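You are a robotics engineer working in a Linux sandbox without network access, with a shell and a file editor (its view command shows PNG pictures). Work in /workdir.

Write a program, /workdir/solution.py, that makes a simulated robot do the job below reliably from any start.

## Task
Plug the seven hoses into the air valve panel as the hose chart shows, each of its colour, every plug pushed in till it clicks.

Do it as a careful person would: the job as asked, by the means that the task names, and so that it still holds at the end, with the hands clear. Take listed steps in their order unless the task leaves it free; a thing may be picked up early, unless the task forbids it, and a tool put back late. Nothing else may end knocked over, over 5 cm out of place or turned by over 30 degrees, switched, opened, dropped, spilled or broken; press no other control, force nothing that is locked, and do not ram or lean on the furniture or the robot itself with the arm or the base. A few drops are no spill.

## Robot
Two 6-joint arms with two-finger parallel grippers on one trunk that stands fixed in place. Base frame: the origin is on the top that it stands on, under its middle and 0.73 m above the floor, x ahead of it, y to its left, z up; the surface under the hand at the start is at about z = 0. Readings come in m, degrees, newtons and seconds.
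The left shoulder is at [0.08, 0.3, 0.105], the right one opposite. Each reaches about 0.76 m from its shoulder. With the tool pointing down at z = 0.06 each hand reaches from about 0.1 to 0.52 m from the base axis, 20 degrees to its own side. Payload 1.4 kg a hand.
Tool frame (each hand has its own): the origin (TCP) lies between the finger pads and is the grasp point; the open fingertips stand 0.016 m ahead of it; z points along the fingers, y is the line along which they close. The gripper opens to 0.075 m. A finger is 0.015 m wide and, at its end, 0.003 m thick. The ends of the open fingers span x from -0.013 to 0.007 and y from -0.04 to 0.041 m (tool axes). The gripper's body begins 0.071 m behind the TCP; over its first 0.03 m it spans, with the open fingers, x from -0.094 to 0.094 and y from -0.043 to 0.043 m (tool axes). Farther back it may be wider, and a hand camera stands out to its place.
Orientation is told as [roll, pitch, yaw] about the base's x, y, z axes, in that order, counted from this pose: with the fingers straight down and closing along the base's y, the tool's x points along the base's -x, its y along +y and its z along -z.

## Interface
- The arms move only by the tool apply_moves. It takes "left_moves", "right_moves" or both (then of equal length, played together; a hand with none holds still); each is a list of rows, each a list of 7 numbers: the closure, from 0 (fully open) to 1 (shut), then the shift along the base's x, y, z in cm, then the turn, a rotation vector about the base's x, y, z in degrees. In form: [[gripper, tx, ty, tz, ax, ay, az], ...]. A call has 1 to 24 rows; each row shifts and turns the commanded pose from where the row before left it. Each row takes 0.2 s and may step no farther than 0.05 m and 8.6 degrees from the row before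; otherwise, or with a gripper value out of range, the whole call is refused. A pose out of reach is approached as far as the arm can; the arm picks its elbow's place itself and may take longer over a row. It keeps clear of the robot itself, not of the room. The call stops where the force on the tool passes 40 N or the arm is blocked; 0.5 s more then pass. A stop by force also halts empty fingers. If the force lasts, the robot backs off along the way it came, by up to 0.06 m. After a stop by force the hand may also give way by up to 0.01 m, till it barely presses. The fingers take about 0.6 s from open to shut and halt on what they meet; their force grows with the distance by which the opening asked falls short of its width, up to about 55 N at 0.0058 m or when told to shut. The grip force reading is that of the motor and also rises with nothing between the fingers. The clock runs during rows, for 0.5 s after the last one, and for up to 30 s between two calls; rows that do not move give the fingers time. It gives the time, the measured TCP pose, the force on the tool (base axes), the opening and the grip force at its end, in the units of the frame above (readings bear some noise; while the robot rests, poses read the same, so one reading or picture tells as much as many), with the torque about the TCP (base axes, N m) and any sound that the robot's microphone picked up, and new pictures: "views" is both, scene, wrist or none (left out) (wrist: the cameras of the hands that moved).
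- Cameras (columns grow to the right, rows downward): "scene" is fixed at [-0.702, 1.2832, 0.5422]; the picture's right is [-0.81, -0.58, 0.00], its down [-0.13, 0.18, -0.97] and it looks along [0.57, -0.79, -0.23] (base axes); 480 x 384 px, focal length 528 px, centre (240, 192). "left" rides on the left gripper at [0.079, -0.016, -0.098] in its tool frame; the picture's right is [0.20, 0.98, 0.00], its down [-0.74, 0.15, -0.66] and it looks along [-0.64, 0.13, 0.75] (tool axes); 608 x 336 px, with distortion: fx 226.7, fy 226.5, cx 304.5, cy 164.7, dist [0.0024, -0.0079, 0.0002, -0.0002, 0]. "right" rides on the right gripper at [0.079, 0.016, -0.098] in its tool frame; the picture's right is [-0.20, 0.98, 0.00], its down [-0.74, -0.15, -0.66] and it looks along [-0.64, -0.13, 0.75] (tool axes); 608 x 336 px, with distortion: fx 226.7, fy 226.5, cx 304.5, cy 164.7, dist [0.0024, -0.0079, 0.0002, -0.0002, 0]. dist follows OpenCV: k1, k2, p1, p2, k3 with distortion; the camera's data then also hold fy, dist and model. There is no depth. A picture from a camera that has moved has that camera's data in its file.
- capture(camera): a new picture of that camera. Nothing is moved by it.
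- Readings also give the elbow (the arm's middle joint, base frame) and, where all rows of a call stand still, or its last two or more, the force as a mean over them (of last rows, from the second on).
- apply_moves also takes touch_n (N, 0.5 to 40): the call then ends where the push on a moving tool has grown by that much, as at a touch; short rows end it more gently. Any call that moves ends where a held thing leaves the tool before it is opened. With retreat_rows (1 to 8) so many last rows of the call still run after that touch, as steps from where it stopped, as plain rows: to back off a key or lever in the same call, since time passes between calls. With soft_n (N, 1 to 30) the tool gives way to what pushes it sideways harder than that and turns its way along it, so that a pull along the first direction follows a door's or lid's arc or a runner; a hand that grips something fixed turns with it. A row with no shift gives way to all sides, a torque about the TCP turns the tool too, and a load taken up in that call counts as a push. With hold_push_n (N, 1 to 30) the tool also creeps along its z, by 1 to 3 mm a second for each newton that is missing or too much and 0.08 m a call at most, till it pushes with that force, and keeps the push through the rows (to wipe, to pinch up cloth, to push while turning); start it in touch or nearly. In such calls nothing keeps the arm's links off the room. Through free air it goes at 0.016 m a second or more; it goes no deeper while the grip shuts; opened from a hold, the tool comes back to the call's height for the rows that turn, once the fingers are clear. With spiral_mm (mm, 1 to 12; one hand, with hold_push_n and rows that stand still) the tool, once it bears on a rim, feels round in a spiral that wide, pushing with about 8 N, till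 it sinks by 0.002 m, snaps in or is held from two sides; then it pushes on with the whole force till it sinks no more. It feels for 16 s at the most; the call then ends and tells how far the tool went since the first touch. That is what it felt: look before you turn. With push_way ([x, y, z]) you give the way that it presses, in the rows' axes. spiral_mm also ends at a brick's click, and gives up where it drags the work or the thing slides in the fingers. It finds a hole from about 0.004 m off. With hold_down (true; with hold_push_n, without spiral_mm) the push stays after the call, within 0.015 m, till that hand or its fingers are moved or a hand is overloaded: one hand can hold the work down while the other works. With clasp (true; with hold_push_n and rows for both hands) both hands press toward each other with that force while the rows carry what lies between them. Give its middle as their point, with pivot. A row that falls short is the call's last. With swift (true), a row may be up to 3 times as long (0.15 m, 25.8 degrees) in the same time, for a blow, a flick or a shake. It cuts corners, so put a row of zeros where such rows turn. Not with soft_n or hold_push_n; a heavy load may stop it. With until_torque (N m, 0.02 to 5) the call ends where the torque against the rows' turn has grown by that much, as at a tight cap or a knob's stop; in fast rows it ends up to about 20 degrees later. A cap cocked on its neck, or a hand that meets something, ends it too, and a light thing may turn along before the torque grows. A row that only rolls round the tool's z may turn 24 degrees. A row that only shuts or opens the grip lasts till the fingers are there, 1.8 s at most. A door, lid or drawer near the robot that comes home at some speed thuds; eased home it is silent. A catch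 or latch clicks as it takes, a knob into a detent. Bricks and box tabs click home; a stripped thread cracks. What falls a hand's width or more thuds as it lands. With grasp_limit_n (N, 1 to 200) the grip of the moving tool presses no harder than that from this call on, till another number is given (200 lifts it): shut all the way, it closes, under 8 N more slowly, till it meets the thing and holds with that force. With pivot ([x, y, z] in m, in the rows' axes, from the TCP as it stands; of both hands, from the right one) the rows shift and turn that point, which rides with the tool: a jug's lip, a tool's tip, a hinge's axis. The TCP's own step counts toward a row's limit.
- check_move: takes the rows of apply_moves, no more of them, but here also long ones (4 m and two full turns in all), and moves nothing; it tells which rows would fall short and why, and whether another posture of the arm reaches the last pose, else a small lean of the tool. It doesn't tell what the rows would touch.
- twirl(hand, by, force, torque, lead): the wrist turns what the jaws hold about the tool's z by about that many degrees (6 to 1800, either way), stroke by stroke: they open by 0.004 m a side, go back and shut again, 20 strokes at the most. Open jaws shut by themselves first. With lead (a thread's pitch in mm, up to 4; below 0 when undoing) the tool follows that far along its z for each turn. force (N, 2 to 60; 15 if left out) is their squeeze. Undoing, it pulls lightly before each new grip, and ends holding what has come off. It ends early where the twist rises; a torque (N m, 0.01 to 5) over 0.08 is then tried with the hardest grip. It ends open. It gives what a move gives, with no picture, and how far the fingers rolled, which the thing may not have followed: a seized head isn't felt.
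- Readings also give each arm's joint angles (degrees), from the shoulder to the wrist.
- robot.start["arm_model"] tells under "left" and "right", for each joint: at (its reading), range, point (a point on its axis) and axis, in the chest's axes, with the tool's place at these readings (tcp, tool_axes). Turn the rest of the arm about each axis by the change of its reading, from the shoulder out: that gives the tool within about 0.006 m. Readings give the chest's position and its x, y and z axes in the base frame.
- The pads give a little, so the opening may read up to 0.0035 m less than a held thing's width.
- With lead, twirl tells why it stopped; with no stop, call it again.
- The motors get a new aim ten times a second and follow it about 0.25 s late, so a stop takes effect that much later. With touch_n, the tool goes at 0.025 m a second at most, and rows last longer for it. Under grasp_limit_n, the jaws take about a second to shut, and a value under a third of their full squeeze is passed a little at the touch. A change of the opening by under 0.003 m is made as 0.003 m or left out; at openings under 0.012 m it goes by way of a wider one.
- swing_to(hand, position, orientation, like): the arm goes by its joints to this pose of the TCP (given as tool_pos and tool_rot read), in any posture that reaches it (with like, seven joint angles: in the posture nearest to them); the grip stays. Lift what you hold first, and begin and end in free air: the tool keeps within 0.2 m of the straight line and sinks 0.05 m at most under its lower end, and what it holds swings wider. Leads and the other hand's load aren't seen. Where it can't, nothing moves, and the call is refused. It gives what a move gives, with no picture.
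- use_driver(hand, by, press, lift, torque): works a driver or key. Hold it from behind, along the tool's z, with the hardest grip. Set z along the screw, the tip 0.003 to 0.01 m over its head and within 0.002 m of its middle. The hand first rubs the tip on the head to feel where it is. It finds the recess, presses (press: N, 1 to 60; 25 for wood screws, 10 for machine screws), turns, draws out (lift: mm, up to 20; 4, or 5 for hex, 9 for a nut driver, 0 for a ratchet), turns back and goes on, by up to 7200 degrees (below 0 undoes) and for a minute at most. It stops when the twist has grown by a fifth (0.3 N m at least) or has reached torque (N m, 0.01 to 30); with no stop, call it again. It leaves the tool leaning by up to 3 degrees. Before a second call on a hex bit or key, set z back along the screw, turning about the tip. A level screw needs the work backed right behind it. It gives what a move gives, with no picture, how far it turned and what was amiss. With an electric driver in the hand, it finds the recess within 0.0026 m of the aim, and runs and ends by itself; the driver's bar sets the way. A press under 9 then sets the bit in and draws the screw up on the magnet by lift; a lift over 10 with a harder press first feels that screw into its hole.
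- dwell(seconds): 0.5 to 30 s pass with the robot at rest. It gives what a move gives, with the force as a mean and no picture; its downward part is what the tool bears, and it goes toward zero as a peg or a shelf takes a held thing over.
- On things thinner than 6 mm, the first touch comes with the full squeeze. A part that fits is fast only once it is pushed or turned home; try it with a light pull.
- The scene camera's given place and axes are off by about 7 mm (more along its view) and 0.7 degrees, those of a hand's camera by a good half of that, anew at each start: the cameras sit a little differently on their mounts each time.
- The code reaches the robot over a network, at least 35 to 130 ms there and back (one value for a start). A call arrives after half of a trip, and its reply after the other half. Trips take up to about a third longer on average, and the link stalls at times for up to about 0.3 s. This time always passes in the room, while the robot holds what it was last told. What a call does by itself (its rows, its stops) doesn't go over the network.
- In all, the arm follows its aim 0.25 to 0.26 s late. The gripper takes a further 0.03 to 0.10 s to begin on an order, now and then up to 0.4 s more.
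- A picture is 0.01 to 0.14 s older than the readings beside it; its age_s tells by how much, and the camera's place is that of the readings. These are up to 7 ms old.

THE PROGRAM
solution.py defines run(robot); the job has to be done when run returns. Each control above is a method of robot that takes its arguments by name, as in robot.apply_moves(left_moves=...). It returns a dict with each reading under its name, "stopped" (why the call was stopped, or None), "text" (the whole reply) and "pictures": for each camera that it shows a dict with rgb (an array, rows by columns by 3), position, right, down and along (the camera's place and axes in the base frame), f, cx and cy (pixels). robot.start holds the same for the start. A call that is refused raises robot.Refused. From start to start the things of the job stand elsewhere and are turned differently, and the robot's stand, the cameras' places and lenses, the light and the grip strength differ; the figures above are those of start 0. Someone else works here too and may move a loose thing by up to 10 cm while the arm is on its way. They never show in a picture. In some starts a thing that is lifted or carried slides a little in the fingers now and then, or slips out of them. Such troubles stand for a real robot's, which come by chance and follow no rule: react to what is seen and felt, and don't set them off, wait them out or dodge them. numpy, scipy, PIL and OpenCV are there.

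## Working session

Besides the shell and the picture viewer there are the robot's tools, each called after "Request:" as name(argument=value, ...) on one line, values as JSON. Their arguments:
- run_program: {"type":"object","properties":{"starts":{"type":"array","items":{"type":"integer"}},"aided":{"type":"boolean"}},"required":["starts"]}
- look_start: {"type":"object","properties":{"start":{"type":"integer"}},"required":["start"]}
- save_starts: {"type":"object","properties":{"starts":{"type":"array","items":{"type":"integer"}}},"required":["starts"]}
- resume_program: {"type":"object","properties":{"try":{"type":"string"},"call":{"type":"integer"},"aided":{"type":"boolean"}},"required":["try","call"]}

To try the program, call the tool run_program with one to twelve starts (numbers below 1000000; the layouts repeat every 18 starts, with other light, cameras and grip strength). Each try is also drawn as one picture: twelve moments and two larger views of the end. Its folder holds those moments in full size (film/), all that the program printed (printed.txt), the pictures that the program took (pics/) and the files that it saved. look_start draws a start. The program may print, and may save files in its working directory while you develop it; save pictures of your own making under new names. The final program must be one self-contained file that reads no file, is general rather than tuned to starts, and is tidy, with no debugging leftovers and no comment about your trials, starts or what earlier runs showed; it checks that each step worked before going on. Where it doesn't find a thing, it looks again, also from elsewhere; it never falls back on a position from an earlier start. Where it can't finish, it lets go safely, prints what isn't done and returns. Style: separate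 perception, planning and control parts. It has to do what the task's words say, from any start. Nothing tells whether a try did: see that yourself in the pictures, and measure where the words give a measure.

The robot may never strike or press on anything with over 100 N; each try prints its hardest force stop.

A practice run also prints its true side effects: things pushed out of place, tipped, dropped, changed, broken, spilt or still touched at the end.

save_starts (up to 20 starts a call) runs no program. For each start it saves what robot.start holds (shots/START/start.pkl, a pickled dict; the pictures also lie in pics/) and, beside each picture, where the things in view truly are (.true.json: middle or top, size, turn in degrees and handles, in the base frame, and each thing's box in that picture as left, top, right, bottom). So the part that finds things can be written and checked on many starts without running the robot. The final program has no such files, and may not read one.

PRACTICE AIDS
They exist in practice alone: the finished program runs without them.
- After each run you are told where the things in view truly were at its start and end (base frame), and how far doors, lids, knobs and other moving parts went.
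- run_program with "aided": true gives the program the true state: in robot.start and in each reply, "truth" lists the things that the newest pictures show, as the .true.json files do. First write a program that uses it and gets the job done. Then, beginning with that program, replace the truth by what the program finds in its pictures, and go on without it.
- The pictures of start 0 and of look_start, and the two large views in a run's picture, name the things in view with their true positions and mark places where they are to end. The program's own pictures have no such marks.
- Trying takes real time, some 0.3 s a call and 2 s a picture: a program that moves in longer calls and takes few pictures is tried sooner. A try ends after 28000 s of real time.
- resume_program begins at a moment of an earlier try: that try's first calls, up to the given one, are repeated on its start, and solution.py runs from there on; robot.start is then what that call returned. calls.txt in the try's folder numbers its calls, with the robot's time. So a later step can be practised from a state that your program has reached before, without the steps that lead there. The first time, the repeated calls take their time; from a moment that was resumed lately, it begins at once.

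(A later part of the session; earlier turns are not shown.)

```bash
cd /workdir; cat src/f_plan.py
```

```text
# ======================================================================================
# Planning: ways, viewpoints, grasps and insertions
# ======================================================================================

def joint_line(start, end, step=7.0):
    """Joint readings on the straight way to the end, without the start."""
    count = math.ceil(np.abs(end - start).max() / step)
    return [start + (end - start) * k / count for k in range(1, count + 1)]


def raised(kinematics, q, level, reach):
    """Joint readings with the tool at least this high and this far out, as nearly as the arm can."""
    tool = kinematics.forward(q)
    outward = max(0.0, reach - np.linalg.norm((tool.p - kinematics.base)[:2]))
    if tool.p[2] > level - 0.01 and not outward:
        return q
    out = heading(-kinematics.sign * math.radians(q[0]))
    for lean, inward in sorted(grid(np.arange(0, 0.9, 0.15), np.arange(0, 0.2, 0.025)).tolist(),
                               key=lambda option: option[0] + 12 * option[1]):
        lifted = kinematics.inverse(Pose(np.r_[tool.p[:2], max(level, tool.p[2])] + (outward - inward) * out,
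                                         turn(np.cross(out, UP) * lean) @ tool.R))
        if lifted is not None and kinematics.margin(lifted) > 1:
            return lifted
    return q


def tautness(slack):
    """What it costs to leave a hose no more than this much slack."""
    return (max(0.0, 0.08 - slack) / 0.035) ** 2


def plan_route(world, soft, side, start, end, opening, held, leash, lift):
    """The joint path that lifts, crosses and lowers the hand with the least risk, or None.

    leash is the socket of the held plug's hose and the side on which it leaves the fingers; lift is
    the least level of the crossing.
    """
    calibration, options = world.calibration, {}
    kinematics = calibration.kinematics[side]
    for reach, level in itertools.product((0.0, 0.22), np.maximum((0.0, 0.075, 0.1, 0.13, 0.17, 0.21, 0.26), lift)):
        stops = [start, raised(kinematics, start, level, reach), raised(kinematics, end, level, reach), end]
        if np.array(stops).tobytes() in options:
            continue
        path = [q for a, b in zip(stops, stops[1:]) for q in joint_line(a, b)] or [end]
        checked = [q for a, b in zip(stops, stops[1:]) for q in joint_line(a, b, 4.0)][:-1]
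        cost, least = 0.03 * len(checked), 1.0
        for q in checked:
            tool = calibration.tool(side, q)
            gap = world.clearance(side, tool, opening)
            if held is not None:
                gap = min(gap, world.gaps((tool @ held).apply([UP * STEM_END]))[0] - 0.004)
            if leash is not None:
                cost += 0.2 * tautness(world.held_slack(leash[0], tool, held, leash[1]))
            cost += 3 * max(0.0, 1 - gap / 0.02) ** 2 + 0.3 * soft.cost(side, tool, opening, 0.02)
            least = min(least, gap)
        options[np.array(stops).tobytes()] = (cost if least > -0.004 else np.inf, path)
    cost, path = min(options.values(), key=lambda option: option[0])
    return path if cost < np.inf else None


class Viewpoints:
    """Poses of one hand from which to look, and the choice of the next one."""

    def __init__(self, world, side, lens):
        """lens is a view from this hand, with the open fingers cut out."""
        self.world, self.side = world, side
        self.lens, self.tools, joints = lens.at(Pose(np.zeros(3), np.eye(3))), [], []
        kinematics = world.calibration.kinematics[side]
        for swing, reach, z, roll, lean in grid(kinematics.sign * np.radians(np.arange(-78, 91, 12)),
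                                                np.arange(0.15, 0.5, 0.055), (0.11, 0.15, 0.21), np.radians((-90, -45, 0, 45, 90)), (0.0, 0.45)):
            R = leaning(swing, lean) @ turn(UP * roll)
            tool = Pose(np.r_[kinematics.base[:2], z] + reach * heading(swing), R)
            q = kinematics.inverse(tool)
            if q is not None and kinematics.margin(q) > 0:
                self.tools.append(tool)
                joints.append(q)
        cameras = [tool @ world.calibration.mount(side) for tool in self.tools]
        self.joints, self.eyes = np.array(joints), np.array([camera.p for camera in cameras])
        self.axes = np.array([camera.R for camera in cameras])

    def sight(self, points):
        """For each pose and point: whether it is in the picture, and the ray to it."""
        rays = points - self.eyes[:, None]
        return self.lens.shows(rays @ self.axes, border=20), rays

    def best(self, gains, q, soft):
        """The best worth and pose among those that are free, given what each would show."""
        worth = gains / (1 + np.abs(self.joints - q)[:, :5].max(1) / 120 + np.abs(self.joints - q)[:, 5] / 300)
        best = (0.0, None)
        for k in np.argsort(-worth)[:400]:
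            tool = self.tools[k]
            if worth[k] <= best[0]:
                break
            if (self.world.calibration.margin(self.side, tool) > 3
                    and self.world.clearance(self.side, tool, FULL_OPENING) > 0.02):
                value = worth[k] / (1 + 4 * soft.cost(self.side, tool, FULL_OPENING, 0.02))
                best = max(best, (value, tool), key=lambda option: option[0])
        return best

    def to_cover(self, points, weights, q, soft):
        """The pose that shows the most of these places on the table."""
        shown, rays = self.sight(points)
        steep = np.linalg.norm(rays, axis=2) < np.minimum(0.36, -2.0 * rays[..., 2])
        return self.best((shown & steep) @ weights, q, soft)

    def to_inspect(self, points, views, q, soft, near=0.2):
        """The pose that shows these points from near by and from a new side."""
        shown, rays = self.sight(points)
        gains = shown * np.minimum(1, near / np.linalg.norm(rays, axis=2)) ** 2
        for view in views:
            parallax = np.linalg.norm(unit(rays) - unit(points - view.pose.p), axis=2)
            gains *= np.where(view.shows(points), np.minimum(1, parallax / 0.8), 1)
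        panel, boxes = self.world.calibration.panel, panel_boxes(tuple(self.world.seated))
        boxes = boxes[box_distance(panel.local(points), boxes).min(0, initial=1.0) > 0]
        for k in np.nonzero(gains.any(1))[0]:
            gains[k] *= first_hit(boxes, panel.local(self.eyes[k]), rays[k] @ panel.R) > 0.98
        return self.best(gains.sum(1), q, soft)


@dataclass
class Grasp:
    """A way to take a plug: with which hand, along which line, and how it then lies in the tool.

    outlet is the side of the tool's x on which the hose leaves the fingers.
    """
    side: str
    plug: Plug
    closing: np.ndarray
    held: Pose
    outlet: int

    @property
    def tool(self):
        return tool_for(self.plug.pose.p, self.plug.axis, self.closing, self.held)


@dataclass
class Insertion:
    """How a plug goes into a socket.

    A hose's first plug is brought in low from the outset, so that the other one trails to the landing.
    """
    socket: int
    closing: np.ndarray
    outset: Pose = None
    landing: np.ndarray = None

    def tool(self, world, held, height=BODY_HALF - STEM_END):
        """The tool's pose with the plug's tip this high over the socket's mouth."""
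        return tool_for(world.mouth(self.socket) + UP * (height + STEM_END), -UP, self.closing, held)


class MouthSearch:
    """The odds of where a socket's mouth truly is, given where the plug's tip has missed it."""

    def __init__(self, seen):
        self.places = seen + grid(*[np.arange(-4, 4.1, 0.25) * MM] * 2, [0.0])
        self.odds = self.bell(seen, 0.0008) + 0.08 * self.bell(seen, 0.002)

    def bell(self, middle, width):
        return np.exp(-0.5 * (np.linalg.norm((self.places - middle)[:, :2], axis=1) / width) ** 2)

    def missed(self, place):
        self.odds *= 1 - 0.93 * np.minimum(1, 1.3 * self.bell(place, 0.0008))

    def best(self):
        size = math.isqrt(len(self.odds))
        return self.places[cv2.GaussianBlur(self.odds.reshape(size, size), (0, 0), 2.5).argmax()]


@dataclass
class Swivel:
    """A push against a block's wall that turns the plug between the pads until it points down."""
    spot: np.ndarray
    inward: np.ndarray
    sense: int
    slope: float
    angle: float

    TIP_HEIGHT = 0.012

    def pose(self, world, held, share, gap=0.0):
        """The tool's pose, the plug in the tool and its tip when this share of the turn is done."""
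        panel = world.calibration.panel
        inward, slope = panel.R @ self.inward, self.slope + share * (math.pi / 2 - self.slope)
        sin, cos = math.sin(slope), math.cos(slope)
        off = max(STEM_RADIUS * sin, 0.0068 * sin - (STEM_END - BODY_HALF) * cos) + gap
        tip = panel.apply(self.spot) - inward * off + UP * (self.TIP_HEIGHT + STEM_RADIUS * cos)
        held, axis = swivelled(held, (1 - share) * hold_angle(held) + share * self.angle), inward * cos - UP * sin
        return tool_for(tip - STEM_END * axis, axis, self.sense * skew(UP) @ inward, held), held, tip


class Planner:
    """Chooses how to bring the next plug of a hose into a socket.

    A hose is begun at an outer socket, so that its other plug comes to lie on free table; where its own
    sockets do not serve, the first plug waits in another one and is moved last. Each choice comes with a
    cost; daring adds chance to the costs, so that a new try differs from one that failed.
    """

    NO_LANDING, WAITING, FETCHING = 15.0, 3.0, 30.0
    SPOTS = [(np.r_[a + (b - a) * t, 0.0], heading(wall[4])) for wall in WALLS for a, b in [(wall[:2], wall[2:4])]
             for t in np.linspace(0, 1, 2 + int(np.linalg.norm(b - a) / 0.025))]

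    def __init__(self, world, hose, daring=0.0):
        self.world, self.hose, self.length = world, hose, HOSE_LENGTHS[hose.colour]
        self.random, self.daring = np.random.default_rng(int(1000 * daring)), daring
        self.soft, self.anchor = SoftThings(world.soft_things()), next(iter(world.ends(hose)), None)
        self.sockets = [n for n in hose.sockets if n not in world.seated]
        if self.anchor is None:
            self.sockets = [n for n in self.sockets if n in OUTER_SOCKETS]
            if min(map(self.socket_cost, self.sockets), default=np.inf) > 2 * self.WAITING + 2:
                self.sockets = [n for n in OUTER_SOCKETS if n not in world.seated and min(
                    np.linalg.norm(SOCKETS[n] - SOCKETS[m]) for m in hose.sockets) < self.length - 0.1]

    def pose_cost(self, side, tool, opening, soft, squeeze=0.0):
        """What speaks against a pose; it may lie by the squeeze too low."""
        margin = self.world.calibration.margin(side, tool)
        if margin < 3:
            return np.inf
        clearance = self.world.clearance(side, tool.shifted(1.5 * squeeze * UP), opening) - 0.5 * squeeze
        if clearance < 0:
            return np.inf
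        return (max(0.0, 1 - margin / 12) + max(0.0, 1 - clearance / 0.005) + soft.cost(side, tool, opening)
                + self.daring * self.random.random())

    def leash_cost(self, tool, held, outlet):
        slack = 1.0 if self.anchor is None else self.world.held_slack(self.anchor, tool, held, outlet)
        return tautness(slack) if slack > 0.025 else np.inf

    def landing_cost(self, place, way):
        """How hard it would be to take the hose's free plug and insert it, if it lay here and pointed this way."""
        world = self.world
        edge = box_distance(world.calibration.panel.local([place]), np.r_[PLATE, -1, 1][None])[0, 0]
        if edge < 0 or world.chart_gap(place[None])[0] < 0.06:
            return np.inf
        cost = 3 * max(0.0, 1 - edge / 0.05) + np.clip(
            1 - np.linalg.norm(self.soft.points - place, axis=1) / 0.06, 0, 1) @ self.soft.weights / 4
        for aside in (-0.03, 0.03):
            centre, closing, options = place + aside * np.cross(UP, way), np.cross(UP, way), [self.NO_LANDING]
            for side, sign, degrees in itertools.product(SIDES, (1, -1), (170, 150, 10)):
                tool = tool_for(centre, unit(way - 0.2 * UP), sign * closing, holding(math.radians(degrees), END_HOLD))
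                taking = self.pose_cost(side, tool, PICK_OPENING, self.soft, 0.005) if tool.R[2, 2] < 0 else np.inf
                if taking < min(options):
                    options.append(taking + self.ending_cost(side, degrees, 1 if degrees > 90 else -1))
            cost += min(options) / 2
        return cost

    def landings(self):
        """Where the hose's free plug had best lie: costs and places."""
        mouth, options = self.world.mouth(self.anchor) * (1, 1, 0), []
        seated = np.reshape([self.world.mouth(n) * (1, 1, 0) - mouth for n in self.world.seated if n != self.anchor], (-1, 3))
        for angle, distance in grid(np.radians(np.arange(0, 360, 15)), np.arange(self.length - TRAIL_SLACK, 0.12, -0.045)):
            way = heading(angle)
            across = np.linalg.norm(seated - np.outer(np.clip(seated @ way, 0, distance), way), axis=1)
            place = mouth + distance * way + UP * 0.01
            arch = 30 * (self.length - TRAIL_SLACK - distance)
            options.append((self.landing_cost(place, way) + arch + np.clip(1.5 - across / 0.03, 0, 1).sum(), place))
        return sorted((option for option in options if option[0] < np.inf), key=lambda option: option[0])

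    @property
    def best_landing(self):
        return min([self.NO_LANDING] + [cost for cost, _ in self.landings])

    @functools.cache
    def sequel(self, socket):
        """The planner for the hose's other plug once this one is in the socket."""
        world = copy.copy(self.world)
        world.seated = {**world.seated, socket: self.hose}
        return Planner(world, self.hose, self.daring)

    def laid_out(self, side, held, insertion, tool):
        """The insertion with the best outset and landing for a hand now at this pose, with their cost."""
        mouth, base = self.world.mouth(insertion.socket), self.world.calibration.kinematics[side].base
        best = (np.inf, insertion)
        for cost, place in self.sequel(insertion.socket).landings:
            cost += 2 * np.linalg.norm(place - tool.p)
            for beyond in (0.07, 0.04, 0.015, -0.01) if cost < best[0] else ():
                centre = place + beyond * unit((place - mouth) * (1, 1, 0)) + UP * 0.075
                swing = np.angle(complex(*(centre - base)[:2]) / complex(*(mouth - base)[:2]))
                for lean in (0.0, 0.3, -0.3):
                    axis = turn(lean * unit(np.cross(centre - base, UP))) @ -UP
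                    outset = tool_for(centre, axis, turn(UP * swing) @ insertion.closing, held)
                    total = cost + 15 * (0.07 - beyond) + abs(lean) + self.pose_cost(side, outset, 0.013, self.soft)
                    if total < best[0]:
                        best = (total, Insertion(insertion.socket, insertion.closing, outset, place))
        return best

    @functools.cache
    def socket_cost(self, socket):
        """What the rest of the hose will cost once this plug is in the socket."""
        if self.anchor is None:
            return self.sequel(socket).best_landing + self.WAITING * (socket not in self.hose.sockets)
        return sum(min(self.reach_cost(side, self.anchor) + self.reach_cost(side, last) for side in SIDES)
                   for last in self.sockets if last != socket)

    def reach_cost(self, side, socket):
        margin = max(self.world.calibration.margin(side, Insertion(socket, heading(angle)).tool(
            self.world, holding(1.2, END_HOLD), 0.02)) for angle in np.arange(12) * math.pi / 6)
        return min(self.NO_LANDING, max(0.0, 15 - margin) ** 2 / 50)

    def lay_down(self, side, held, outlet, tool):
        """The pose over free table at which a hand that is now at this pose had best let go of a plug, or None."""
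        landings = (self.sequel(min(self.sockets, key=self.socket_cost)) if self.anchor is None else self).landings
        best = (np.inf, None)
        for (cost, place), angle in itertools.product(landings[:8], np.radians(np.arange(0, 360, 30))):
            pose = Pose(place + 0.06 * UP, leaning(angle, 0.0))
            cost += (self.pose_cost(side, pose, PICK_OPENING, self.soft) + self.leash_cost(pose, held, outlet)
                     + 2 * np.linalg.norm(place - tool.p) + 0.2 * np.linalg.norm(turn_between(tool.R, pose.R)))
            best = min(best, (cost, pose), key=lambda option: option[0])
        return best[1]

    def distance_cost(self, place):
        """What it costs to bring a plug from this place to the best of the sockets."""
        costs = np.array([self.socket_cost(socket) for socket in self.sockets])
        return (5 * np.linalg.norm([self.world.mouth(socket) - place for socket in self.sockets], axis=1)
                + costs - costs.min()).min()

    def insertions(self, side, held, outlet):
        """All ways to push this held plug home, with their costs."""
        options, kinematics = [], self.world.calibration.kinematics[side]
        slant = 4 * max(0.0, abs(hold_angle(held) - math.radians(82)) - math.radians(12))
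        for socket, angle in itertools.product(self.sockets, np.radians(np.arange(0, 360, 15))):
            insertion = Insertion(socket, heading(angle))
            tool = insertion.tool(self.world, held)
            if self.world.calibration.margin(side, tool.shifted(0.03 * UP)) < 2:
                continue
            cost = self.pose_cost(side, tool, 0.025, self.soft) + self.leash_cost(tool, held, outlet)
            if cost < np.inf:
                _, at, axes = kinematics.chain(kinematics.inverse(tool))
                levers = np.cross(axes[3:], self.world.mouth(socket) - at[3:])[:, 2]
                cost += slant + (np.linalg.norm(levers) / 0.07) ** 2
                options.append((cost + self.socket_cost(socket), insertion))
        return options

    @functools.cache
    def insertion_cost(self, side, degrees, outlet):
        if not UPRIGHT[0] < math.radians(degrees) < UPRIGHT[1]:
            return np.inf
        return min((cost for cost, _ in self.insertions(side, holding(math.radians(degrees), END_HOLD), outlet)),
                   default=np.inf)

    def insertion(self, side, held, outlet, q):
        """The best insertion from these joint readings, with its cost."""
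        kinematics, best = self.world.calibration.kinematics[side], (np.inf, np.inf, None)
        options = [(cost + ((kinematics.inverse(insertion.tool(self.world, held))[5] - q[5]) / 150) ** 2, cost, insertion)
                   for cost, insertion in self.insertions(side, held, outlet)]
        options.sort(key=lambda option: option[0])
        for socket in self.sockets:
            for total, cost, insertion in [option for option in options if option[2].socket == socket][:3]:
                if self.anchor is None:
                    extra, insertion = self.laid_out(side, held, insertion, kinematics.forward(q))
                    total += min(extra, self.NO_LANDING) - self.sequel(socket).best_landing
                best = min(best, (total, cost, insertion), key=lambda option: option[0])
        return best[1:]

    @functools.cache
    def wall_cost(self, side, spot, sense, slope, degrees, outlet):
        """The cost of standing at a wall with the plug at this slope and at this angle in the tool."""
        swivel = Swivel(*self.SPOTS[spot], sense, math.radians(slope), 0.0)
        tool, held, _ = swivel.pose(self.world, holding(math.radians(degrees), END_HOLD), 0.0)
        if self.world.calibration.margin(side, tool.shifted(0.03 * UP)) < 2:
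            return np.inf
        return (self.pose_cost(side, tool, 0.013, self.soft) + 0.5 * max(0.0, 0.9 + tool.R[2, 2]) / 0.1
                + 0.5 * self.leash_cost(tool, held, outlet))

    def swivels(self, side, degrees, outlet):
        """All ways to stand a plug upright that lies at this angle in the tool; costs include the insertion."""
        options = []
        for end, spot, slope in itertools.product((60, 70, 80, 90), range(len(self.SPOTS)), (25, 40, 55, 70)):
            sense, cost = int(np.sign(degrees - end)), 1.0 + self.insertion_cost(side, end, outlet)
            if abs(degrees - end) >= 15 and cost < np.inf and (slope < 70 or abs(degrees - end) < 45):
                cost += self.wall_cost(side, spot, sense, slope, degrees, outlet)
                if cost < np.inf:
                    cost += self.wall_cost(side, spot, sense, 90, end, outlet) + self.spot_cost(spot)
                    options.append((cost, Swivel(*self.SPOTS[spot], sense, math.radians(slope), math.radians(end))))
        return [option for option in options if option[0] < np.inf]

    @functools.cache
    def spot_cost(self, spot):
        return 0.6 * self.distance_cost(self.world.calibration.panel.apply(self.SPOTS[spot][0]))

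    def swivel(self, side, held, outlet, q):
        """The best swivel from these joint readings, with its cost."""
        calibration = self.world.calibration

        def total(option):
            start = calibration.kinematics[side].inverse(option[1].pose(self.world, held, 0.0)[0])
            return np.inf if start is None else option[0] + (np.abs(start - q).max() / 150) ** 2

        degrees = 5 * round(math.degrees(hold_angle(held)) / 5)
        for cost, swivel in sorted(self.swivels(side, degrees, outlet), key=total):
            tools = [swivel.pose(self.world, held, share)[0] for share in np.linspace(0, 1, 6)]
            if all(calibration.margin(side, tool) > 1 and self.world.clearance(side, tool, 0.013) > -0.001
                   for tool in tools):
                return cost, swivel
        return np.inf, None

    @functools.cache
    def ending_cost(self, side, degrees, outlet):
        direct = self.insertion_cost(side, degrees, outlet)
        return min([direct] + [cost for cost, _ in self.swivels(side, degrees, outlet)])

    def grasps(self, plug, squeeze):
        """All ways to take the plug, with their costs."""
        hose = [] if self.anchor is None else self.world.hanging_hose(self.anchor, plug)
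        soft, options = SoftThings(self.world.soft_things(plug) + hose), []
        back = -plug.axis if self.anchor is None else 0.5 * unit(self.world.outlet(self.anchor) - plug.rear) - plug.axis
        for degrees, spin in itertools.product(range(-30, 211, 10), np.radians(np.arange(0, 360, 10))):
            closing = plug.pose.R @ heading(spin)
            for along in (END_HOLD, MIDDLE_HOLD) if 60 <= degrees <= 110 else (END_HOLD,):
                held = holding(math.radians(degrees), along)
                tool = tool_for(plug.pose.p, plug.axis, closing, held)
                if tool.R[2, 2] > -0.5:
                    continue
                for side in SIDES:
                    cost = self.pose_cost(side, tool, PICK_OPENING, soft, squeeze)
                    above = tool.shifted(0.04 * approach_way(plug, tool))
                    if cost < np.inf:
                        cost += (0.5 * self.pose_cost(side, above, PICK_OPENING, soft) + 0.5 * abs(closing[2])
                                 + (1 + tool.R[2, 2]) * (3 if self.anchor is None else 7))
                        grasp = Grasp(side, plug, closing, held, 1 if back @ tool.R[:, 0] > 0 else -1)
                        options.append((cost + 0.5 * (along == END_HOLD), degrees, grasp))
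        return options

    def grasp(self, plugs, active):
        """The best grasp on any of the plugs, with its cost; the active side is preferred.

        At worst it only serves to fetch the plug and to lay it down where it is easier to take.
        """
        best = (np.inf, None)
        for squeeze in (0.0055, 0.009):
            options = [(cost + distance + 0.4 * (grasp.side != active), degrees, grasp)
                       for plug in plugs for distance in [self.distance_cost(plug.pose.p)]
                       for cost, degrees, grasp in self.grasps(plug, squeeze)]
            for cost, degrees, grasp in sorted(options, key=lambda option: option[0]):
                if cost < best[0]:
                    direct = hold_place(grasp.held) > END_HOLD + MM
                    rest = (self.insertion_cost if direct else self.ending_cost)(grasp.side, degrees, grasp.outlet)
                    best = min(best, (cost + min(rest, self.FETCHING), grasp), key=lambda option: option[0])
            if best[1] is not None:
                break
        return best


def approach_way(plug, tool):
    """The direction from which the open fingers come to a plug."""
    return UP if abs(plug.axis[2]) < 0.4 else unit(UP - 2 * tool.R[:, 2])
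```

```bash
cd /workdir; cat src/d_plug.py src/e_world.py
```

```text
# ======================================================================================
# Perception: plugs and hoses
# ======================================================================================

def plug_pose(centre, axis):
    """A plug's frame: z from the hose towards the stem, x as far up as it can be."""
    z = unit(np.asarray(axis, float))
    y = unit(np.cross(z, UP if abs(z[2]) < 0.95 else [1.0, 0.0, 0.0]))
    return Pose(np.asarray(centre, float), np.column_stack([np.cross(y, z), y, z]))


def plug_outline(view, pose):
    """Points (in the plug's frame) on the outline of its coloured part, with tangents and normals."""
    corners = np.vstack([OCTAGON * radius + UP * z for radius, z in BODY_RINGS])
    pixels = view.project(pose.apply(corners))
    hull = cv2.convexHull(pixels.astype(np.float32), returnPoints=False)[:, 0]
    points, tangents = [], []
    for a, b in zip(hull, np.roll(hull, -1)):
        count = int(np.linalg.norm(corners[b] - corners[a]) / 0.0018 + 0.5)
        points += [corners[a] + (corners[b] - corners[a]) * (k + 0.5) / count for k in range(count)]
        tangents += [unit(corners[b] - corners[a])] * count
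    points, tangents = np.reshape(points, (-1, 3)), np.reshape(tangents, (-1, 3))
    eye = pose.local(view.pose.p)
    aside = unit(np.cross(UP, eye))
    front = points[:, 2] > 0
    clear = np.abs(points @ aside) > np.where(front, (STEM_RADIUS + 0.0006) * (eye[2] > -0.2 * np.linalg.norm(eye)),
                                              CONE_RADII[0] + 0.0006)
    points, tangents = points[clear], tangents[clear]
    outward = points.copy()
    if abs(unit(eye)[2]) < 0.6:
        for sign in (-1, 1):
            root, end = sign * aside * CONE_RADII[0] - UP * BODY_HALF, sign * aside * CONE_RADII[1] + UP * CONE_END
            cone = root + np.outer((0.5, 0.65, 0.8), end - root)
            points, tangents = np.vstack([points, cone]), np.vstack([tangents, [unit(end - root)] * 3])
            outward = np.vstack([outward, [sign * aside] * 3])
    return points, tangents, outward


def colour_midpoints(view, pixels, normals):
    """How far along each normal the colour is half way between those on both sides of an edge."""
    steps = np.arange(-2, 2.01, 0.5)
    line = (pixels[:, None] + steps[:, None] * normals[:, None]).astype(np.float32)
    profile = cv2.remap(view.rgb, line[..., 0], line[..., 1], cv2.INTER_LINEAR,
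                        borderMode=cv2.BORDER_REPLICATE).astype(float)
    across = profile[:, -1] - profile[:, 0]
    share = ((profile - profile[:, :1]) * across[:, None]).sum(2) / ((across ** 2).sum(1)[:, None] + 1)
    return np.clip(2.25 - 0.5 * np.clip(share, 0, 1).sum(1), -1, 1)


def body_marks(view, colour, pose):
    """The outline of the coloured part, its inward directions, and the image that rises that way."""
    points, tangents, outward = plug_outline(view, pose)
    return points, tangents, -outward, view.colours[COLOURS.index(colour)], 0.1


def rim_marks(view, colour, pose):
    """The same for the rim where the light face towards the camera meets the shaded rear."""
    near = math.copysign(RIM_RADIUS, pose.local(view.pose.p)[1])
    points = grid(np.linspace(-0.0016, 0.0016, 5), [near], [-BODY_HALF])
    return points, np.tile([1.0, 0.0, 0.0], (5, 1)), np.tile(UP, (5, 1)), np.log(view.grey + 5), 0.05


def stem_marks(view, colour, pose):
    """The same for the end of the bare stem, against whatever lies behind it."""
    near = math.copysign(1.0, pose.local(view.pose.p)[1])
    outward = np.array([heading(near * a) for a in np.radians((0, 20, 45, 70, 90, 110, 135, 160, 180))])
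    points = STEM_RADIUS * outward + UP * (STEM_END - STEM_BEVEL)
    x, y = np.clip(np.rint(view.project(pose.apply(points[4] * (0, 0.5, 1)))), 0, view.size - 1).astype(int)
    unlike = np.linalg.norm(view.rgb.astype(np.float32) - view.rgb[y, x], axis=2) / (view.grey[y, x] + 40)
    return points, np.cross(UP, outward), outward, cv2.GaussianBlur(unlike, (0, 0), 0.5), 0.15


def fit_plug(views, colour, guess, spread, reaches=(4, 3, 2, 2), kinds=(body_marks,)):
    """Fits the plug's edges to one or more views.

    spread is the guess's standard error in the plug's own frame: a shift, then a turn. A seventh
    unknown lets the outline swell, as it does in a blurred picture. Returns the pose and the share
    of its edges that were met.
    """
    prior, x = np.diag(1 / np.r_[spread, 0.3] ** 2), np.zeros(7)
    for reach in reaches:
        pose, marks, count = guess @ Pose(x[:3], turn(x[3:6])), [], 0
        for view, kind in itertools.product(views, kinds):
            points, tangents, rising, image, least = kind(view, colour, pose)
            keep = view.shows(pose.apply(points))
            if keep.any():
                pixels, normals = edge_normals(view, pose.apply(points[keep]), tangents[keep] @ pose.R.T,
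                                               rising[keep] @ pose.R.T)
                offsets, rise = find_edges(image, pixels, normals, reach)
                if kind is not rim_marks:
                    offsets += colour_midpoints(view, pixels + offsets[:, None] * normals, normals)
                found = rise > least
                marks.append((view, points[keep][found], (pixels + offsets[:, None] * normals)[found], normals[found],
                              kind is body_marks))
                count += keep.sum()
        if sum(len(mark[1]) for mark in marks) < 8:
            return guess, 0.0

        def residual(t):
            moved = guess @ Pose(t[:3], turn(t[3:6]))
            return np.concatenate([((view.project(moved.apply(points)) - targets) * normals).sum(1) + swells * t[6]
                                   for view, points, targets, normals, swells in marks])

        x, _, errors = robust_step(residual, x, prior, 0.5 * reach + 0.2, 0.5)
    return guess @ Pose(x[:3], turn(x[3:6])), float((np.abs(errors) < 0.7).sum() / max(count, 20))


@dataclass(eq=False)
class Plug:
    colour: str
    pose: Pose
    score: float = 1.0

    @property
    def axis(self):
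        return self.pose.R[:, 2]

    @property
    def rear(self):
        return self.pose.apply(UP * CONE_END)

    @property
    def lies_flat(self):
        return self.pose.p[2] < 0.011 and abs(self.axis[2]) < 0.25


def fullness(view, colour, points, radius):
    """The mean colour in a square of this half-size around each point."""
    table = cv2.integral(view.colours[COLOURS.index(colour)])
    pixels, half = view.project(points) + 0.5, radius * view.focal[0] / np.maximum(view.depth(points), 0.02)
    return sum(sx * sy * map_coordinates(table, [pixels[:, 1] + sy * half, pixels[:, 0] + sx * half],
                                         order=1, mode="nearest")
               for sx in (-1, 1) for sy in (-1, 1)) / (2 * half) ** 2


# Places along and beside a plug's axis, with the weight of the colour there.
PLUG_PATTERN = np.array([(z, s, 1.0) for z in (-10, -5, 0, 5, 10) for s in (-4.5, 0, 4.5)]
                        + [(z, 0, 1.5) for z in (-15, -19, -23, -27)]
                        + [(z, s, -1.0) for z in (-10, -5, 0, 5, 10) for s in (-9.5, 9.5)]
                        + [(z, s, -1.0) for z in (-20, -25) for s in (-7.5, 7.5)]
                        + [(z, s, -1.2) for z in (15.5, 19) for s in (-4, 0, 4)]) * [MM, MM, 1]


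def plug_scores(views, colour, centres, axes):
    """How well a plug at each centre (rows) and along each axis (columns) suits the views; at most 1."""
    along, beside, weight = PLUG_PATTERN.T
    signed = np.array([np.maximum(weight, 0), np.maximum(-weight, 0)]).T
    coloured, seen = 0.0, 0.0
    for view in views:
        ray = unit(centres - view.pose.p)[:, None]
        aside = np.cross(axes, ray)
        slant = np.abs((axes * ray).sum(2)) / np.maximum(np.linalg.norm(aside, axis=2), 0.3)
        reach = along + (along > BODY_HALF) * BODY_FLAT * slant[..., None]
        points = (centres[:, None, None] + reach[..., None] * axes[:, None]
                  + beside[:, None] * unit(aside)[:, :, None])
        shown = view.shows(points)
        coloured = coloured + (view.sample(view.colours[COLOURS.index(colour)], points) * shown) @ signed
        seen = seen + shown @ signed
    share = coloured / np.maximum(seen, 0.75 * min(len(views), 2) * signed.sum(0))
    return share[..., 0] - coloured[..., 1] / np.maximum(seen[..., 1], 1)


def pick_plugs(views, colour, centres, axes, spread):
    """The plugs among these centres and axes, best first."""
    if not len(centres):
        return []
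    plugs = []
    scores = np.vstack([plug_scores(views, colour, centres[k:k + 200], axes) for k in range(0, len(centres), 200)])
    while scores.max() > 0.6:
        row, column = np.unravel_index(scores.argmax(), scores.shape)
        pose, share = fit_plug(views, colour, plug_pose(centres[row], axes[column]), spread)
        if share > 0.45:
            plugs.append(Plug(colour, pose, (share + scores.max()) / 2))
        gap = centres - centres[row]
        gap -= np.clip(gap @ axes[column], -0.015, 0.015)[:, None] * axes[column]
        scores[np.linalg.norm(gap, axis=1) < (0.009 if share > 0.45 else 0.004)] = 0
    return plugs


def shows_well(view, points):
    """Which points the view shows near and steeply enough to find a plug there."""
    rays = points - view.pose.p
    return view.shows(points) & (np.linalg.norm(rays, axis=-1) < np.minimum(0.42, -2.4 * rays[..., 2]))


def plug_coloured(view, colour, points):
    """Which points lie, in this view, on something of this colour that is as thick as a plug."""
    thick = view.sample(view.colours[COLOURS.index(colour)], points) > 0.5
    thick[thick] = fullness(view, colour, points[thick], 0.004) > 0.75
    return thick


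def find_lying_plugs(view, colour, allowed):
    """Plugs that lie on the table, from one view; allowed(points) tells where they can be."""
    view, offsets = view.of(colour), np.arange(-0.38, 0.38, 0.002)
    centres = grid(view.pose.p[0] + offsets, view.pose.p[1] + offsets, [BODY_FLAT])
    centres = centres[shows_well(view, centres)]
    centres = centres[plug_coloured(view, colour, centres)]
    axes = np.array([heading(a) for a in np.radians(np.arange(0, 360, 12))])
    return pick_plugs([view], colour, centres[allowed(centres)], axes, (0.0005, 0.003, 0.003, 0.15, 0.02, 0.4))


def find_plugs(views, colour, allowed, middle, radius):
    """Plugs in any posture around a point, from several views."""
    views, offsets = [view.of(colour) for view in views], np.arange(-radius, radius, 0.003)
    centres = grid(middle[0] + offsets, middle[1] + offsets, np.arange(0.006, 0.1, 0.003))
    for_it, against = np.zeros((2, len(centres)), int)
    for view in views:
        shown, thick = view.shows(centres), plug_coloured(view, colour, centres)
        for_it, against = for_it + (shown & thick), against + (shown & ~thick)
        keep = against <= len(views) // 4
        centres, for_it, against = centres[keep], for_it[keep], against[keep]
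    centres = centres[for_it >= 2 + against]
    centres = centres[allowed(centres)]
    count = np.arange(130) + 0.5
    rise, around = 1.6 * count / len(count) - 1, 2.39996 * count
    axes = np.c_[np.sqrt(1 - rise ** 2) * np.cos(around), np.sqrt(1 - rise ** 2) * np.sin(around), rise]
    return pick_plugs(views, colour, centres[::len(centres) // 1200 + 1], axes, (0.003,) * 3 + (0.25, 0.25, 0.4))


def plug_hints(views, colour, allowed, middle, radius):
    """Places on the table that just one of the views shows, and in the colour and thickness of a plug."""
    offsets = np.arange(-radius, radius, 0.004)
    places = grid(middle[0] + offsets, middle[1] + offsets, [0.01])
    shown = np.array([view.of(colour).shows(places) for view in views])
    thick = np.array([plug_coloured(view, colour, places) for view in views])
    places = places[(shown.sum(0) == 1) & (shown & thick).any(0)]
    return places[allowed(places)]


def refind_plug(view, plug):
    """The plug near where it was and at the same height, from one view; or None."""
    view, offsets = view.of(plug.colour), np.arange(-0.026, 0.027, 0.002)
    centres = plug.pose.p + grid(offsets, offsets, [0.0])
    centres = centres[view.shows(centres)]
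    tips = grid(*[(-0.25, 0.0, 0.25)] * 2, [0.0]) * (not plug.lies_flat)
    axes = np.unique(unit(np.vstack([tips + turn(UP * yaw) @ plug.axis for yaw in (-0.4, -0.2, 0.0, 0.2, 0.4)])), axis=0)
    level = np.sqrt(1 - (UP @ plug_pose(plug.pose.p, plug.axis).R) ** 2 + 1e-9)
    spread = np.r_[0.0005 + 0.003 * level, 0.15, 0.02 if plug.lies_flat else 0.1, 0.4]
    found = pick_plugs([view], plug.colour, centres[plug_coloured(view, plug.colour, centres)], axes, spread)
    return min(found, key=lambda other: np.linalg.norm(other.pose.p - plug.pose.p), default=None)


def joined(view, colour, a, b):
    """Whether one unbroken patch of this colour reaches from one point to the other."""
    ends = np.array([a, b])
    mask = cv2.dilate((view.colours[COLOURS.index(colour)] > 0.3).astype(np.uint8), np.ones((3, 3), np.uint8))
    pixels = np.rint(view.project(ends)).astype(int)
    if (pixels < 0).any() or (pixels >= view.size).any():
        return False
    first, second = cv2.connectedComponents(mask)[1][pixels[:, 1], pixels[:, 0]]
    return bool(first == second > 0)


def spin_frame(axis, closing):
    """A plug's axes with z along its axis and x as near to the fingers' closing line as can be."""
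    z = unit(axis)
    x = unit(closing - z * (closing @ z))
    return np.column_stack([x, skew(z) @ x, z])


def holding(angle, along):
    """A plug in the tool frame, held at a place on its axis and turned from the tool's x towards its z."""
    axis = np.array([math.cos(angle), 0.0, math.sin(angle)])
    return Pose(PAD - along * axis, spin_frame(axis, np.array([0.0, 1.0, 0.0])))


def hold_angle(held):
    return (math.atan2(held.R[2, 2], held.R[0, 2]) + math.pi / 2) % (2 * math.pi) - math.pi / 2


def hold_place(held):
    return held.local(PAD)[2]


def swivelled(held, angle):
    """The held plug after it has turned between the pads to this angle."""
    pivot, R = held.apply(UP * hold_place(held)), turn([0, hold_angle(held) - angle, 0])
    return Pose(pivot + R @ (held.p - pivot), R @ held.R)


def tool_for(centre, axis, closing, held):
    return Pose(centre, spin_frame(axis, closing)) @ held.inverse()


def coverage(view, colour, pose, rings=BODY_RINGS):
    """How many pixels within the outline of the plug's body have its colour, and how many have not."""
    mask = np.zeros(view.grey.shape, np.uint8)
    pixels = view.project(pose.apply(np.vstack([OCTAGON * radius + UP * z for radius, z in rings])))
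    hull = cv2.convexHull(np.rint(16 * pixels).astype(np.int32))
    cv2.fillConvexPoly(mask, hull, 1, shift=4)
    x, y, width, height = np.maximum(cv2.boundingRect(hull // 16), 0)
    box = np.s_[y:y + height + 1, x:x + width + 1]
    coloured = view.colours[COLOURS.index(colour)][box][(mask[box] > 0) & (view.horizon[box] > 0)]
    return coloured.sum(), (1 - coloured).sum()


def plug_share(view, colour, pose):
    """The share of a plug's outline at this pose that has its colour, or None if the view cannot tell."""
    view = view.of(colour)
    if not view.shows(pose.apply(np.outer((-0.008, 0.0, 0.008), UP))).all():
        return None
    hits, misses = coverage(view, colour, pose)
    return float(hits / (hits + misses)) if hits + misses > 80 else None


def slid_to(view, held, miss):
    """The held plug, moved along the camera's line of sight until miss(plug) is zero."""
    step = MM * unit(held.apply(UP * BODY_HALF) - view.pose.p)
    return held.shifted(step * miss(held) / (miss(held) - miss(held.shifted(step))))


def off_pads(held):
    """How far the plug's axis passes from the middle of the pads."""
    return held.local(PAD)[1]


def tilt_evidence(view, colour, held):
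    """How well the rear rim, the cone's end and the stem's tip are seen where this pose puts them."""
    near = math.copysign(1.0, held.local(view.pose.p)[1])

    def rises(radius, places):
        points = held.apply(grid((-0.0013, 0.0, 0.0013), [near * radius], places))
        light = [np.log(view.sample(view.grey, points + way * 0.0008 * held.R[:, 2]) + 5) for way in (-1, 1)]
        return np.tanh((light[1] - light[0]).reshape(3, -1).mean(0) / 0.2)

    face = np.abs(rises(BODY_FLAT, np.arange(-0.009, 0.004, 0.001))).max()
    return (rises(RIM_RADIUS, [-BODY_HALF])[0] - 0.8 * face + 0.3 * abs(rises(CONE_RADII[1], [CONE_END])[0])
            + 0.4 * abs(rises(STEM_RADIUS, [STEM_END - STEM_BEVEL])[0]))


def fit_held_plug(view, colour, expected, miss):
    """The plug between the fingers, from a view posed in the tool frame, and whether it was seen clearly.

    One view does not tell how far away the plug is; miss(plug) is zero where that is right.
    Returns None for the plug if it is not there.
    """
    view, best = view.of(colour), (-np.inf, None, 0.0)
    for angle, along in grid(np.arange(-0.6, 0.61, 0.1), np.arange(-8, 9) * MM):
        guess = swivelled(expected, hold_angle(expected) + angle) @ Pose(UP * along, np.eye(3))
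        hits, misses = coverage(view, colour, guess)
        score = hits - 1.5 * misses - 25 * (abs(angle) > 0.05) - 100 * abs(angle) - 8 * (along / 0.003) ** 2
        if score > best[0]:
            best = (score, guess, hits / (hits + misses + 20))
    _, held, share = best
    if share < 0.6:
        return None, False
    if not UPRIGHT[0] < hold_angle(held) < UPRIGHT[1]:
        return held, False
    held, _ = fit_plug([view], colour, held, (0.0005, 0.002, 0.002, 0.01, 0.01, 0.03), (4, 3, 2))
    edge = held.apply([0.0, math.copysign(BODY_FLAT, held.local(view.pose.p)[1]), BODY_RINGS[1][1]])
    tilts = [Pose(edge + R @ (held.p - edge), R @ held.R) for R in map(turn, grid([0], np.arange(-0.5, 0.5, 0.015), [0]))]
    tilts = [slid_to(view, tilt, miss) for tilt in tilts]
    scores = [tilt_evidence(view, colour, tilt) - ((hold_angle(tilt) - hold_angle(expected)) / 0.6) ** 2
              for tilt in tilts]
    held = tilts[np.argmax(scores)]
    for _ in range(2):
        held, share = fit_plug([view], colour, held, (0.0006, 0.0005, 0.001, 0.03, 0.015, 0.1), (2,),
                               (body_marks, rim_marks, stem_marks))
        held = slid_to(view, held, miss)
    return held, bool(max(scores) > 0.5 and share > 0.62)


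# ======================================================================================
# Planning: what stands where
# ======================================================================================

@functools.cache
def hand_model(side, opening):
    """The hand as boxes in the tool frame, points on them, and the room that each point needs."""
    x0, thickness, z0, z1 = FINGER_STEPS.T
    finger = np.c_[x0, 0 * x0 + 0.0075, 0 * x0 + opening / 2, thickness + opening / 2, z0, z1]

    def mirrored(boxes):
        return boxes[:, [0, 1, 3, 2, 4, 5]] * [1, 1, -1, -1, 1, 1]

    boxes = np.vstack([finger, mirrored(finger), HAND_BOXES if side == "left" else mirrored(HAND_BOXES)])
    points = np.vstack([grid(*[np.linspace(low, high, 2 + int((high - low) / 0.016)) for low, high in box.reshape(3, 2)])
                        for box in boxes])
    points = points[(box_distance(points, boxes).min(1) > -1e-6) & (points[:, 2] > -0.135)]
    return boxes, points, 0.06 * (FINGERTIP - points[:, 2])


@functools.cache
def solids(filled):
    """All that a hand can knock against on the panel, as boxes in the panel's frame."""
    collars = [(x - 0.008, x + 0.008, y - 0.008, y + 0.008, 0, COLLAR_TOP) for x, y in SOCKETS.values()]
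    return np.vstack([panel_boxes(filled), collars, np.r_[PLATE, 0, PLATE_TOP]])


def pair_up(plugs):
    """The pairs among plugs of one colour that lie like the two ends of one hose."""
    def misfit(a, b):
        gap = b.pose.p - a.pose.p
        return (abs(np.linalg.norm(gap) - PLUG_SPACING) / 0.03 + np.linalg.norm(a.axis - b.axis)
                + abs(gap @ (a.axis + b.axis)) / 0.1)

    def best(rest):
        if len(rest) < 2:
            return 0.0, []
        options = [best(rest[1:])]
        for other in rest[1:]:
            if misfit(rest[0], other) < 2:
                cost, pairs = best([plug for plug in rest[1:] if plug is not other])
                options.append((cost + misfit(rest[0], other) - 2, pairs + [(rest[0], other)]))
        return min(options, key=lambda option: option[0])

    return best(list(plugs)[:10])[1]


class World:
    """The panel with its seated plugs, the chart and the loose plugs, as far as they are known."""

    def __init__(self, calibration):
        self.calibration = calibration
        self.dot, self.seated, self.plugs = None, {}, []

    def mouth(self, socket):
        return self.calibration.panel.apply(np.r_[SOCKETS[socket], COLLAR_TOP])

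    def outlet(self, socket):
        """Where the hose leaves a plug that is seated in this socket."""
        return self.mouth(socket) + UP * (BODY_HALF - CONE_END)

    def seat(self, socket):
        return plug_pose(self.mouth(socket) + UP * BODY_HALF, -UP)

    def note(self, plug):
        """Enters a loose plug in place of what was known there; returns whether it is new."""
        twins = [other for other in self.loose(plug.colour) if np.linalg.norm(other.pose.p - plug.pose.p) < 0.015]
        self.forget(*twins)
        self.plugs.append(plug)
        return not twins

    def forget(self, *plugs):
        self.plugs = [plug for plug in self.plugs if plug not in plugs]

    def loose(self, colour):
        return [plug for plug in self.plugs if plug.colour == colour]

    def pairs(self):
        return [pair for colour in COLOURS for pair in pair_up(self.loose(colour))]

    def partner(self, plug):
        return next((b if a is plug else a for a, b in self.pairs() if plug in (a, b)), None)

    def ends(self, hose):
        return [socket for socket, other in self.seated.items() if other == hose]

    def slack(self, anchor, point, way):
        """How much hose is left over if it runs from its socket to a point that it leaves in this direction."""
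        chord = self.outlet(anchor) - point
        bends = np.arccos(np.clip([-unit(chord)[2], unit(chord) @ way], -1, 1))
        return HOSE_LENGTHS[self.seated[anchor].colour] - np.linalg.norm(chord) - 0.016 * (bends - np.sin(bends)).sum()

    def held_slack(self, anchor, tool, held, outlet):
        """The same for a hose that leaves the fingers on this side of the tool's x."""
        rear = held.apply(UP * CONE_END)
        gate = np.array([max(rear[0], 0.012) if outlet > 0 else min(rear[0], -0.008 - 0.7 * (PAD - rear)[2]),
                         0.0, rear[2] - 0.8 * (PAD - rear)[2]])
        return self.slack(anchor, tool.apply(gate), outlet * tool.R[:, 0]) - 1.3 * np.linalg.norm(gate - rear)

    def chart_gap(self, points):
        """Distance from the chart's stand; without its dot, from wherever it may be."""
        x, y, z = self.calibration.panel.local(points).T
        front, beside = PLATE[1] + 0.005, np.abs(y + 0.01) - 0.34
        if self.dot is not None:
            front = np.maximum(front, self.dot[0] - CHART_FOOT - 0.13 * np.abs(y - self.dot[1]))
            beside = np.maximum(y - self.dot[1] - CHART_LEFT, self.dot[1] - CHART_RIGHT - y)
        ahead = (front - x) * math.cos(CHART_LEAN) + z * math.sin(CHART_LEAN)
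        return np.max([ahead, beside, z - CHART_TOP], axis=0)

    def gaps(self, points):
        """Each point's distance from the nearest hard thing."""
        posts = np.linalg.norm(points[:, None, :2] - POSTS[:, :2], axis=2) - POSTS[:, 2]
        gaps = np.min([points[:, 2], self.chart_gap(points), np.maximum(posts, points[:, 2:] - POSTS[:, 3]).min(1)], 0)
        local = self.calibration.panel.local(points)
        near = (local[:, 2] < 0.11) & (np.abs(local[:, :2]) < (0.18, 0.22)).all(1)
        gaps[near] = np.minimum(gaps[near], box_distance(local[near], solids(tuple(self.seated))).min(1, initial=1.0))
        return gaps

    def clearance(self, side, tool, opening):
        _, points, room = hand_model(side, opening)
        return (self.gaps(tool.apply(points)) - room).min()

    def headroom(self, side, tool, opening):
        """How far the hand can sink before it meets the table or the panel."""
        points, boxes = self.calibration.panel.local(tool.apply(hand_model(side, opening)[1])), solids(tuple(self.seated))
        over = ((points[:, None, :2] > boxes[:, [0, 2]]) & (points[:, None, :2] < boxes[:, [1, 3]])).all(2)
        return (points[:, 2] - (over * boxes[:, 5]).max(1)).min()

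    def soft_things(self, without=None):
        """Points on the hoses and loose plugs, each with what it costs to touch it."""
        things = [(np.zeros((0, 3)), 0.0)]
        for hose in CHART:
            if len(self.ends(hose)) == 2:
                a, b = map(self.outlet, self.ends(hose))
                things.append((hose_curve(a, UP, b, UP, HOSE_LENGTHS[hose.colour]), 0.1))
        for a, b in self.pairs():
            if without not in (a, b):
                things.append((hose_curve(a.rear, -a.axis, b.rear, -b.axis, HOSE_LENGTHS[a.colour]), 0.5))
        things += [(plug.pose.apply(np.outer(np.linspace(CONE_END, STEM_END, 6), UP)), 1.0)
                   for plug in self.plugs if plug is not without]
        return things

    def hanging_hose(self, anchor, plug=None):
        """The same for a hose with one plug seated; without the other's place, wherever it may hang."""
        start, length = self.outlet(anchor), HOSE_LENGTHS[self.seated[anchor].colour]
        if plug is not None:
            curve = hose_curve(start, UP, plug.rear, -plug.axis, length)
            play = 0.018 * np.sin(np.linspace(0, math.pi, len(curve)))[:, None]
            aside = unit(np.cross(UP, plug.rear - start))
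            return [(curve + play * way, 0.1) for way in (0 * UP, UP, UP / 2 + aside, UP / 2 - aside)]
        return [(hose_curve(start, UP, start + 0.06 * heading(angle) - 0.02 * UP, UP, length), 0.05)
                for angle in np.arange(6) * math.pi / 3]


class SoftThings:
    """Tells how badly a hand would brush against things that give way."""

    def __init__(self, things):
        self.points = np.vstack([points for points, _ in things])
        self.weights = np.concatenate([np.full(len(points), weight) for points, weight in things])

    def cost(self, side, tool, opening, margin=0.01):
        local = tool.local(self.points)
        near = (np.abs(local - [0, 0, -0.08]) < np.add((0.1, 0.065, 0.1), margin)).all(1)
        gaps = box_distance(local[near], hand_model(side, opening)[0]).min(1, initial=1.0)
        return float(np.clip(1 - gaps / margin, 0, 1) @ self.weights[near])
```

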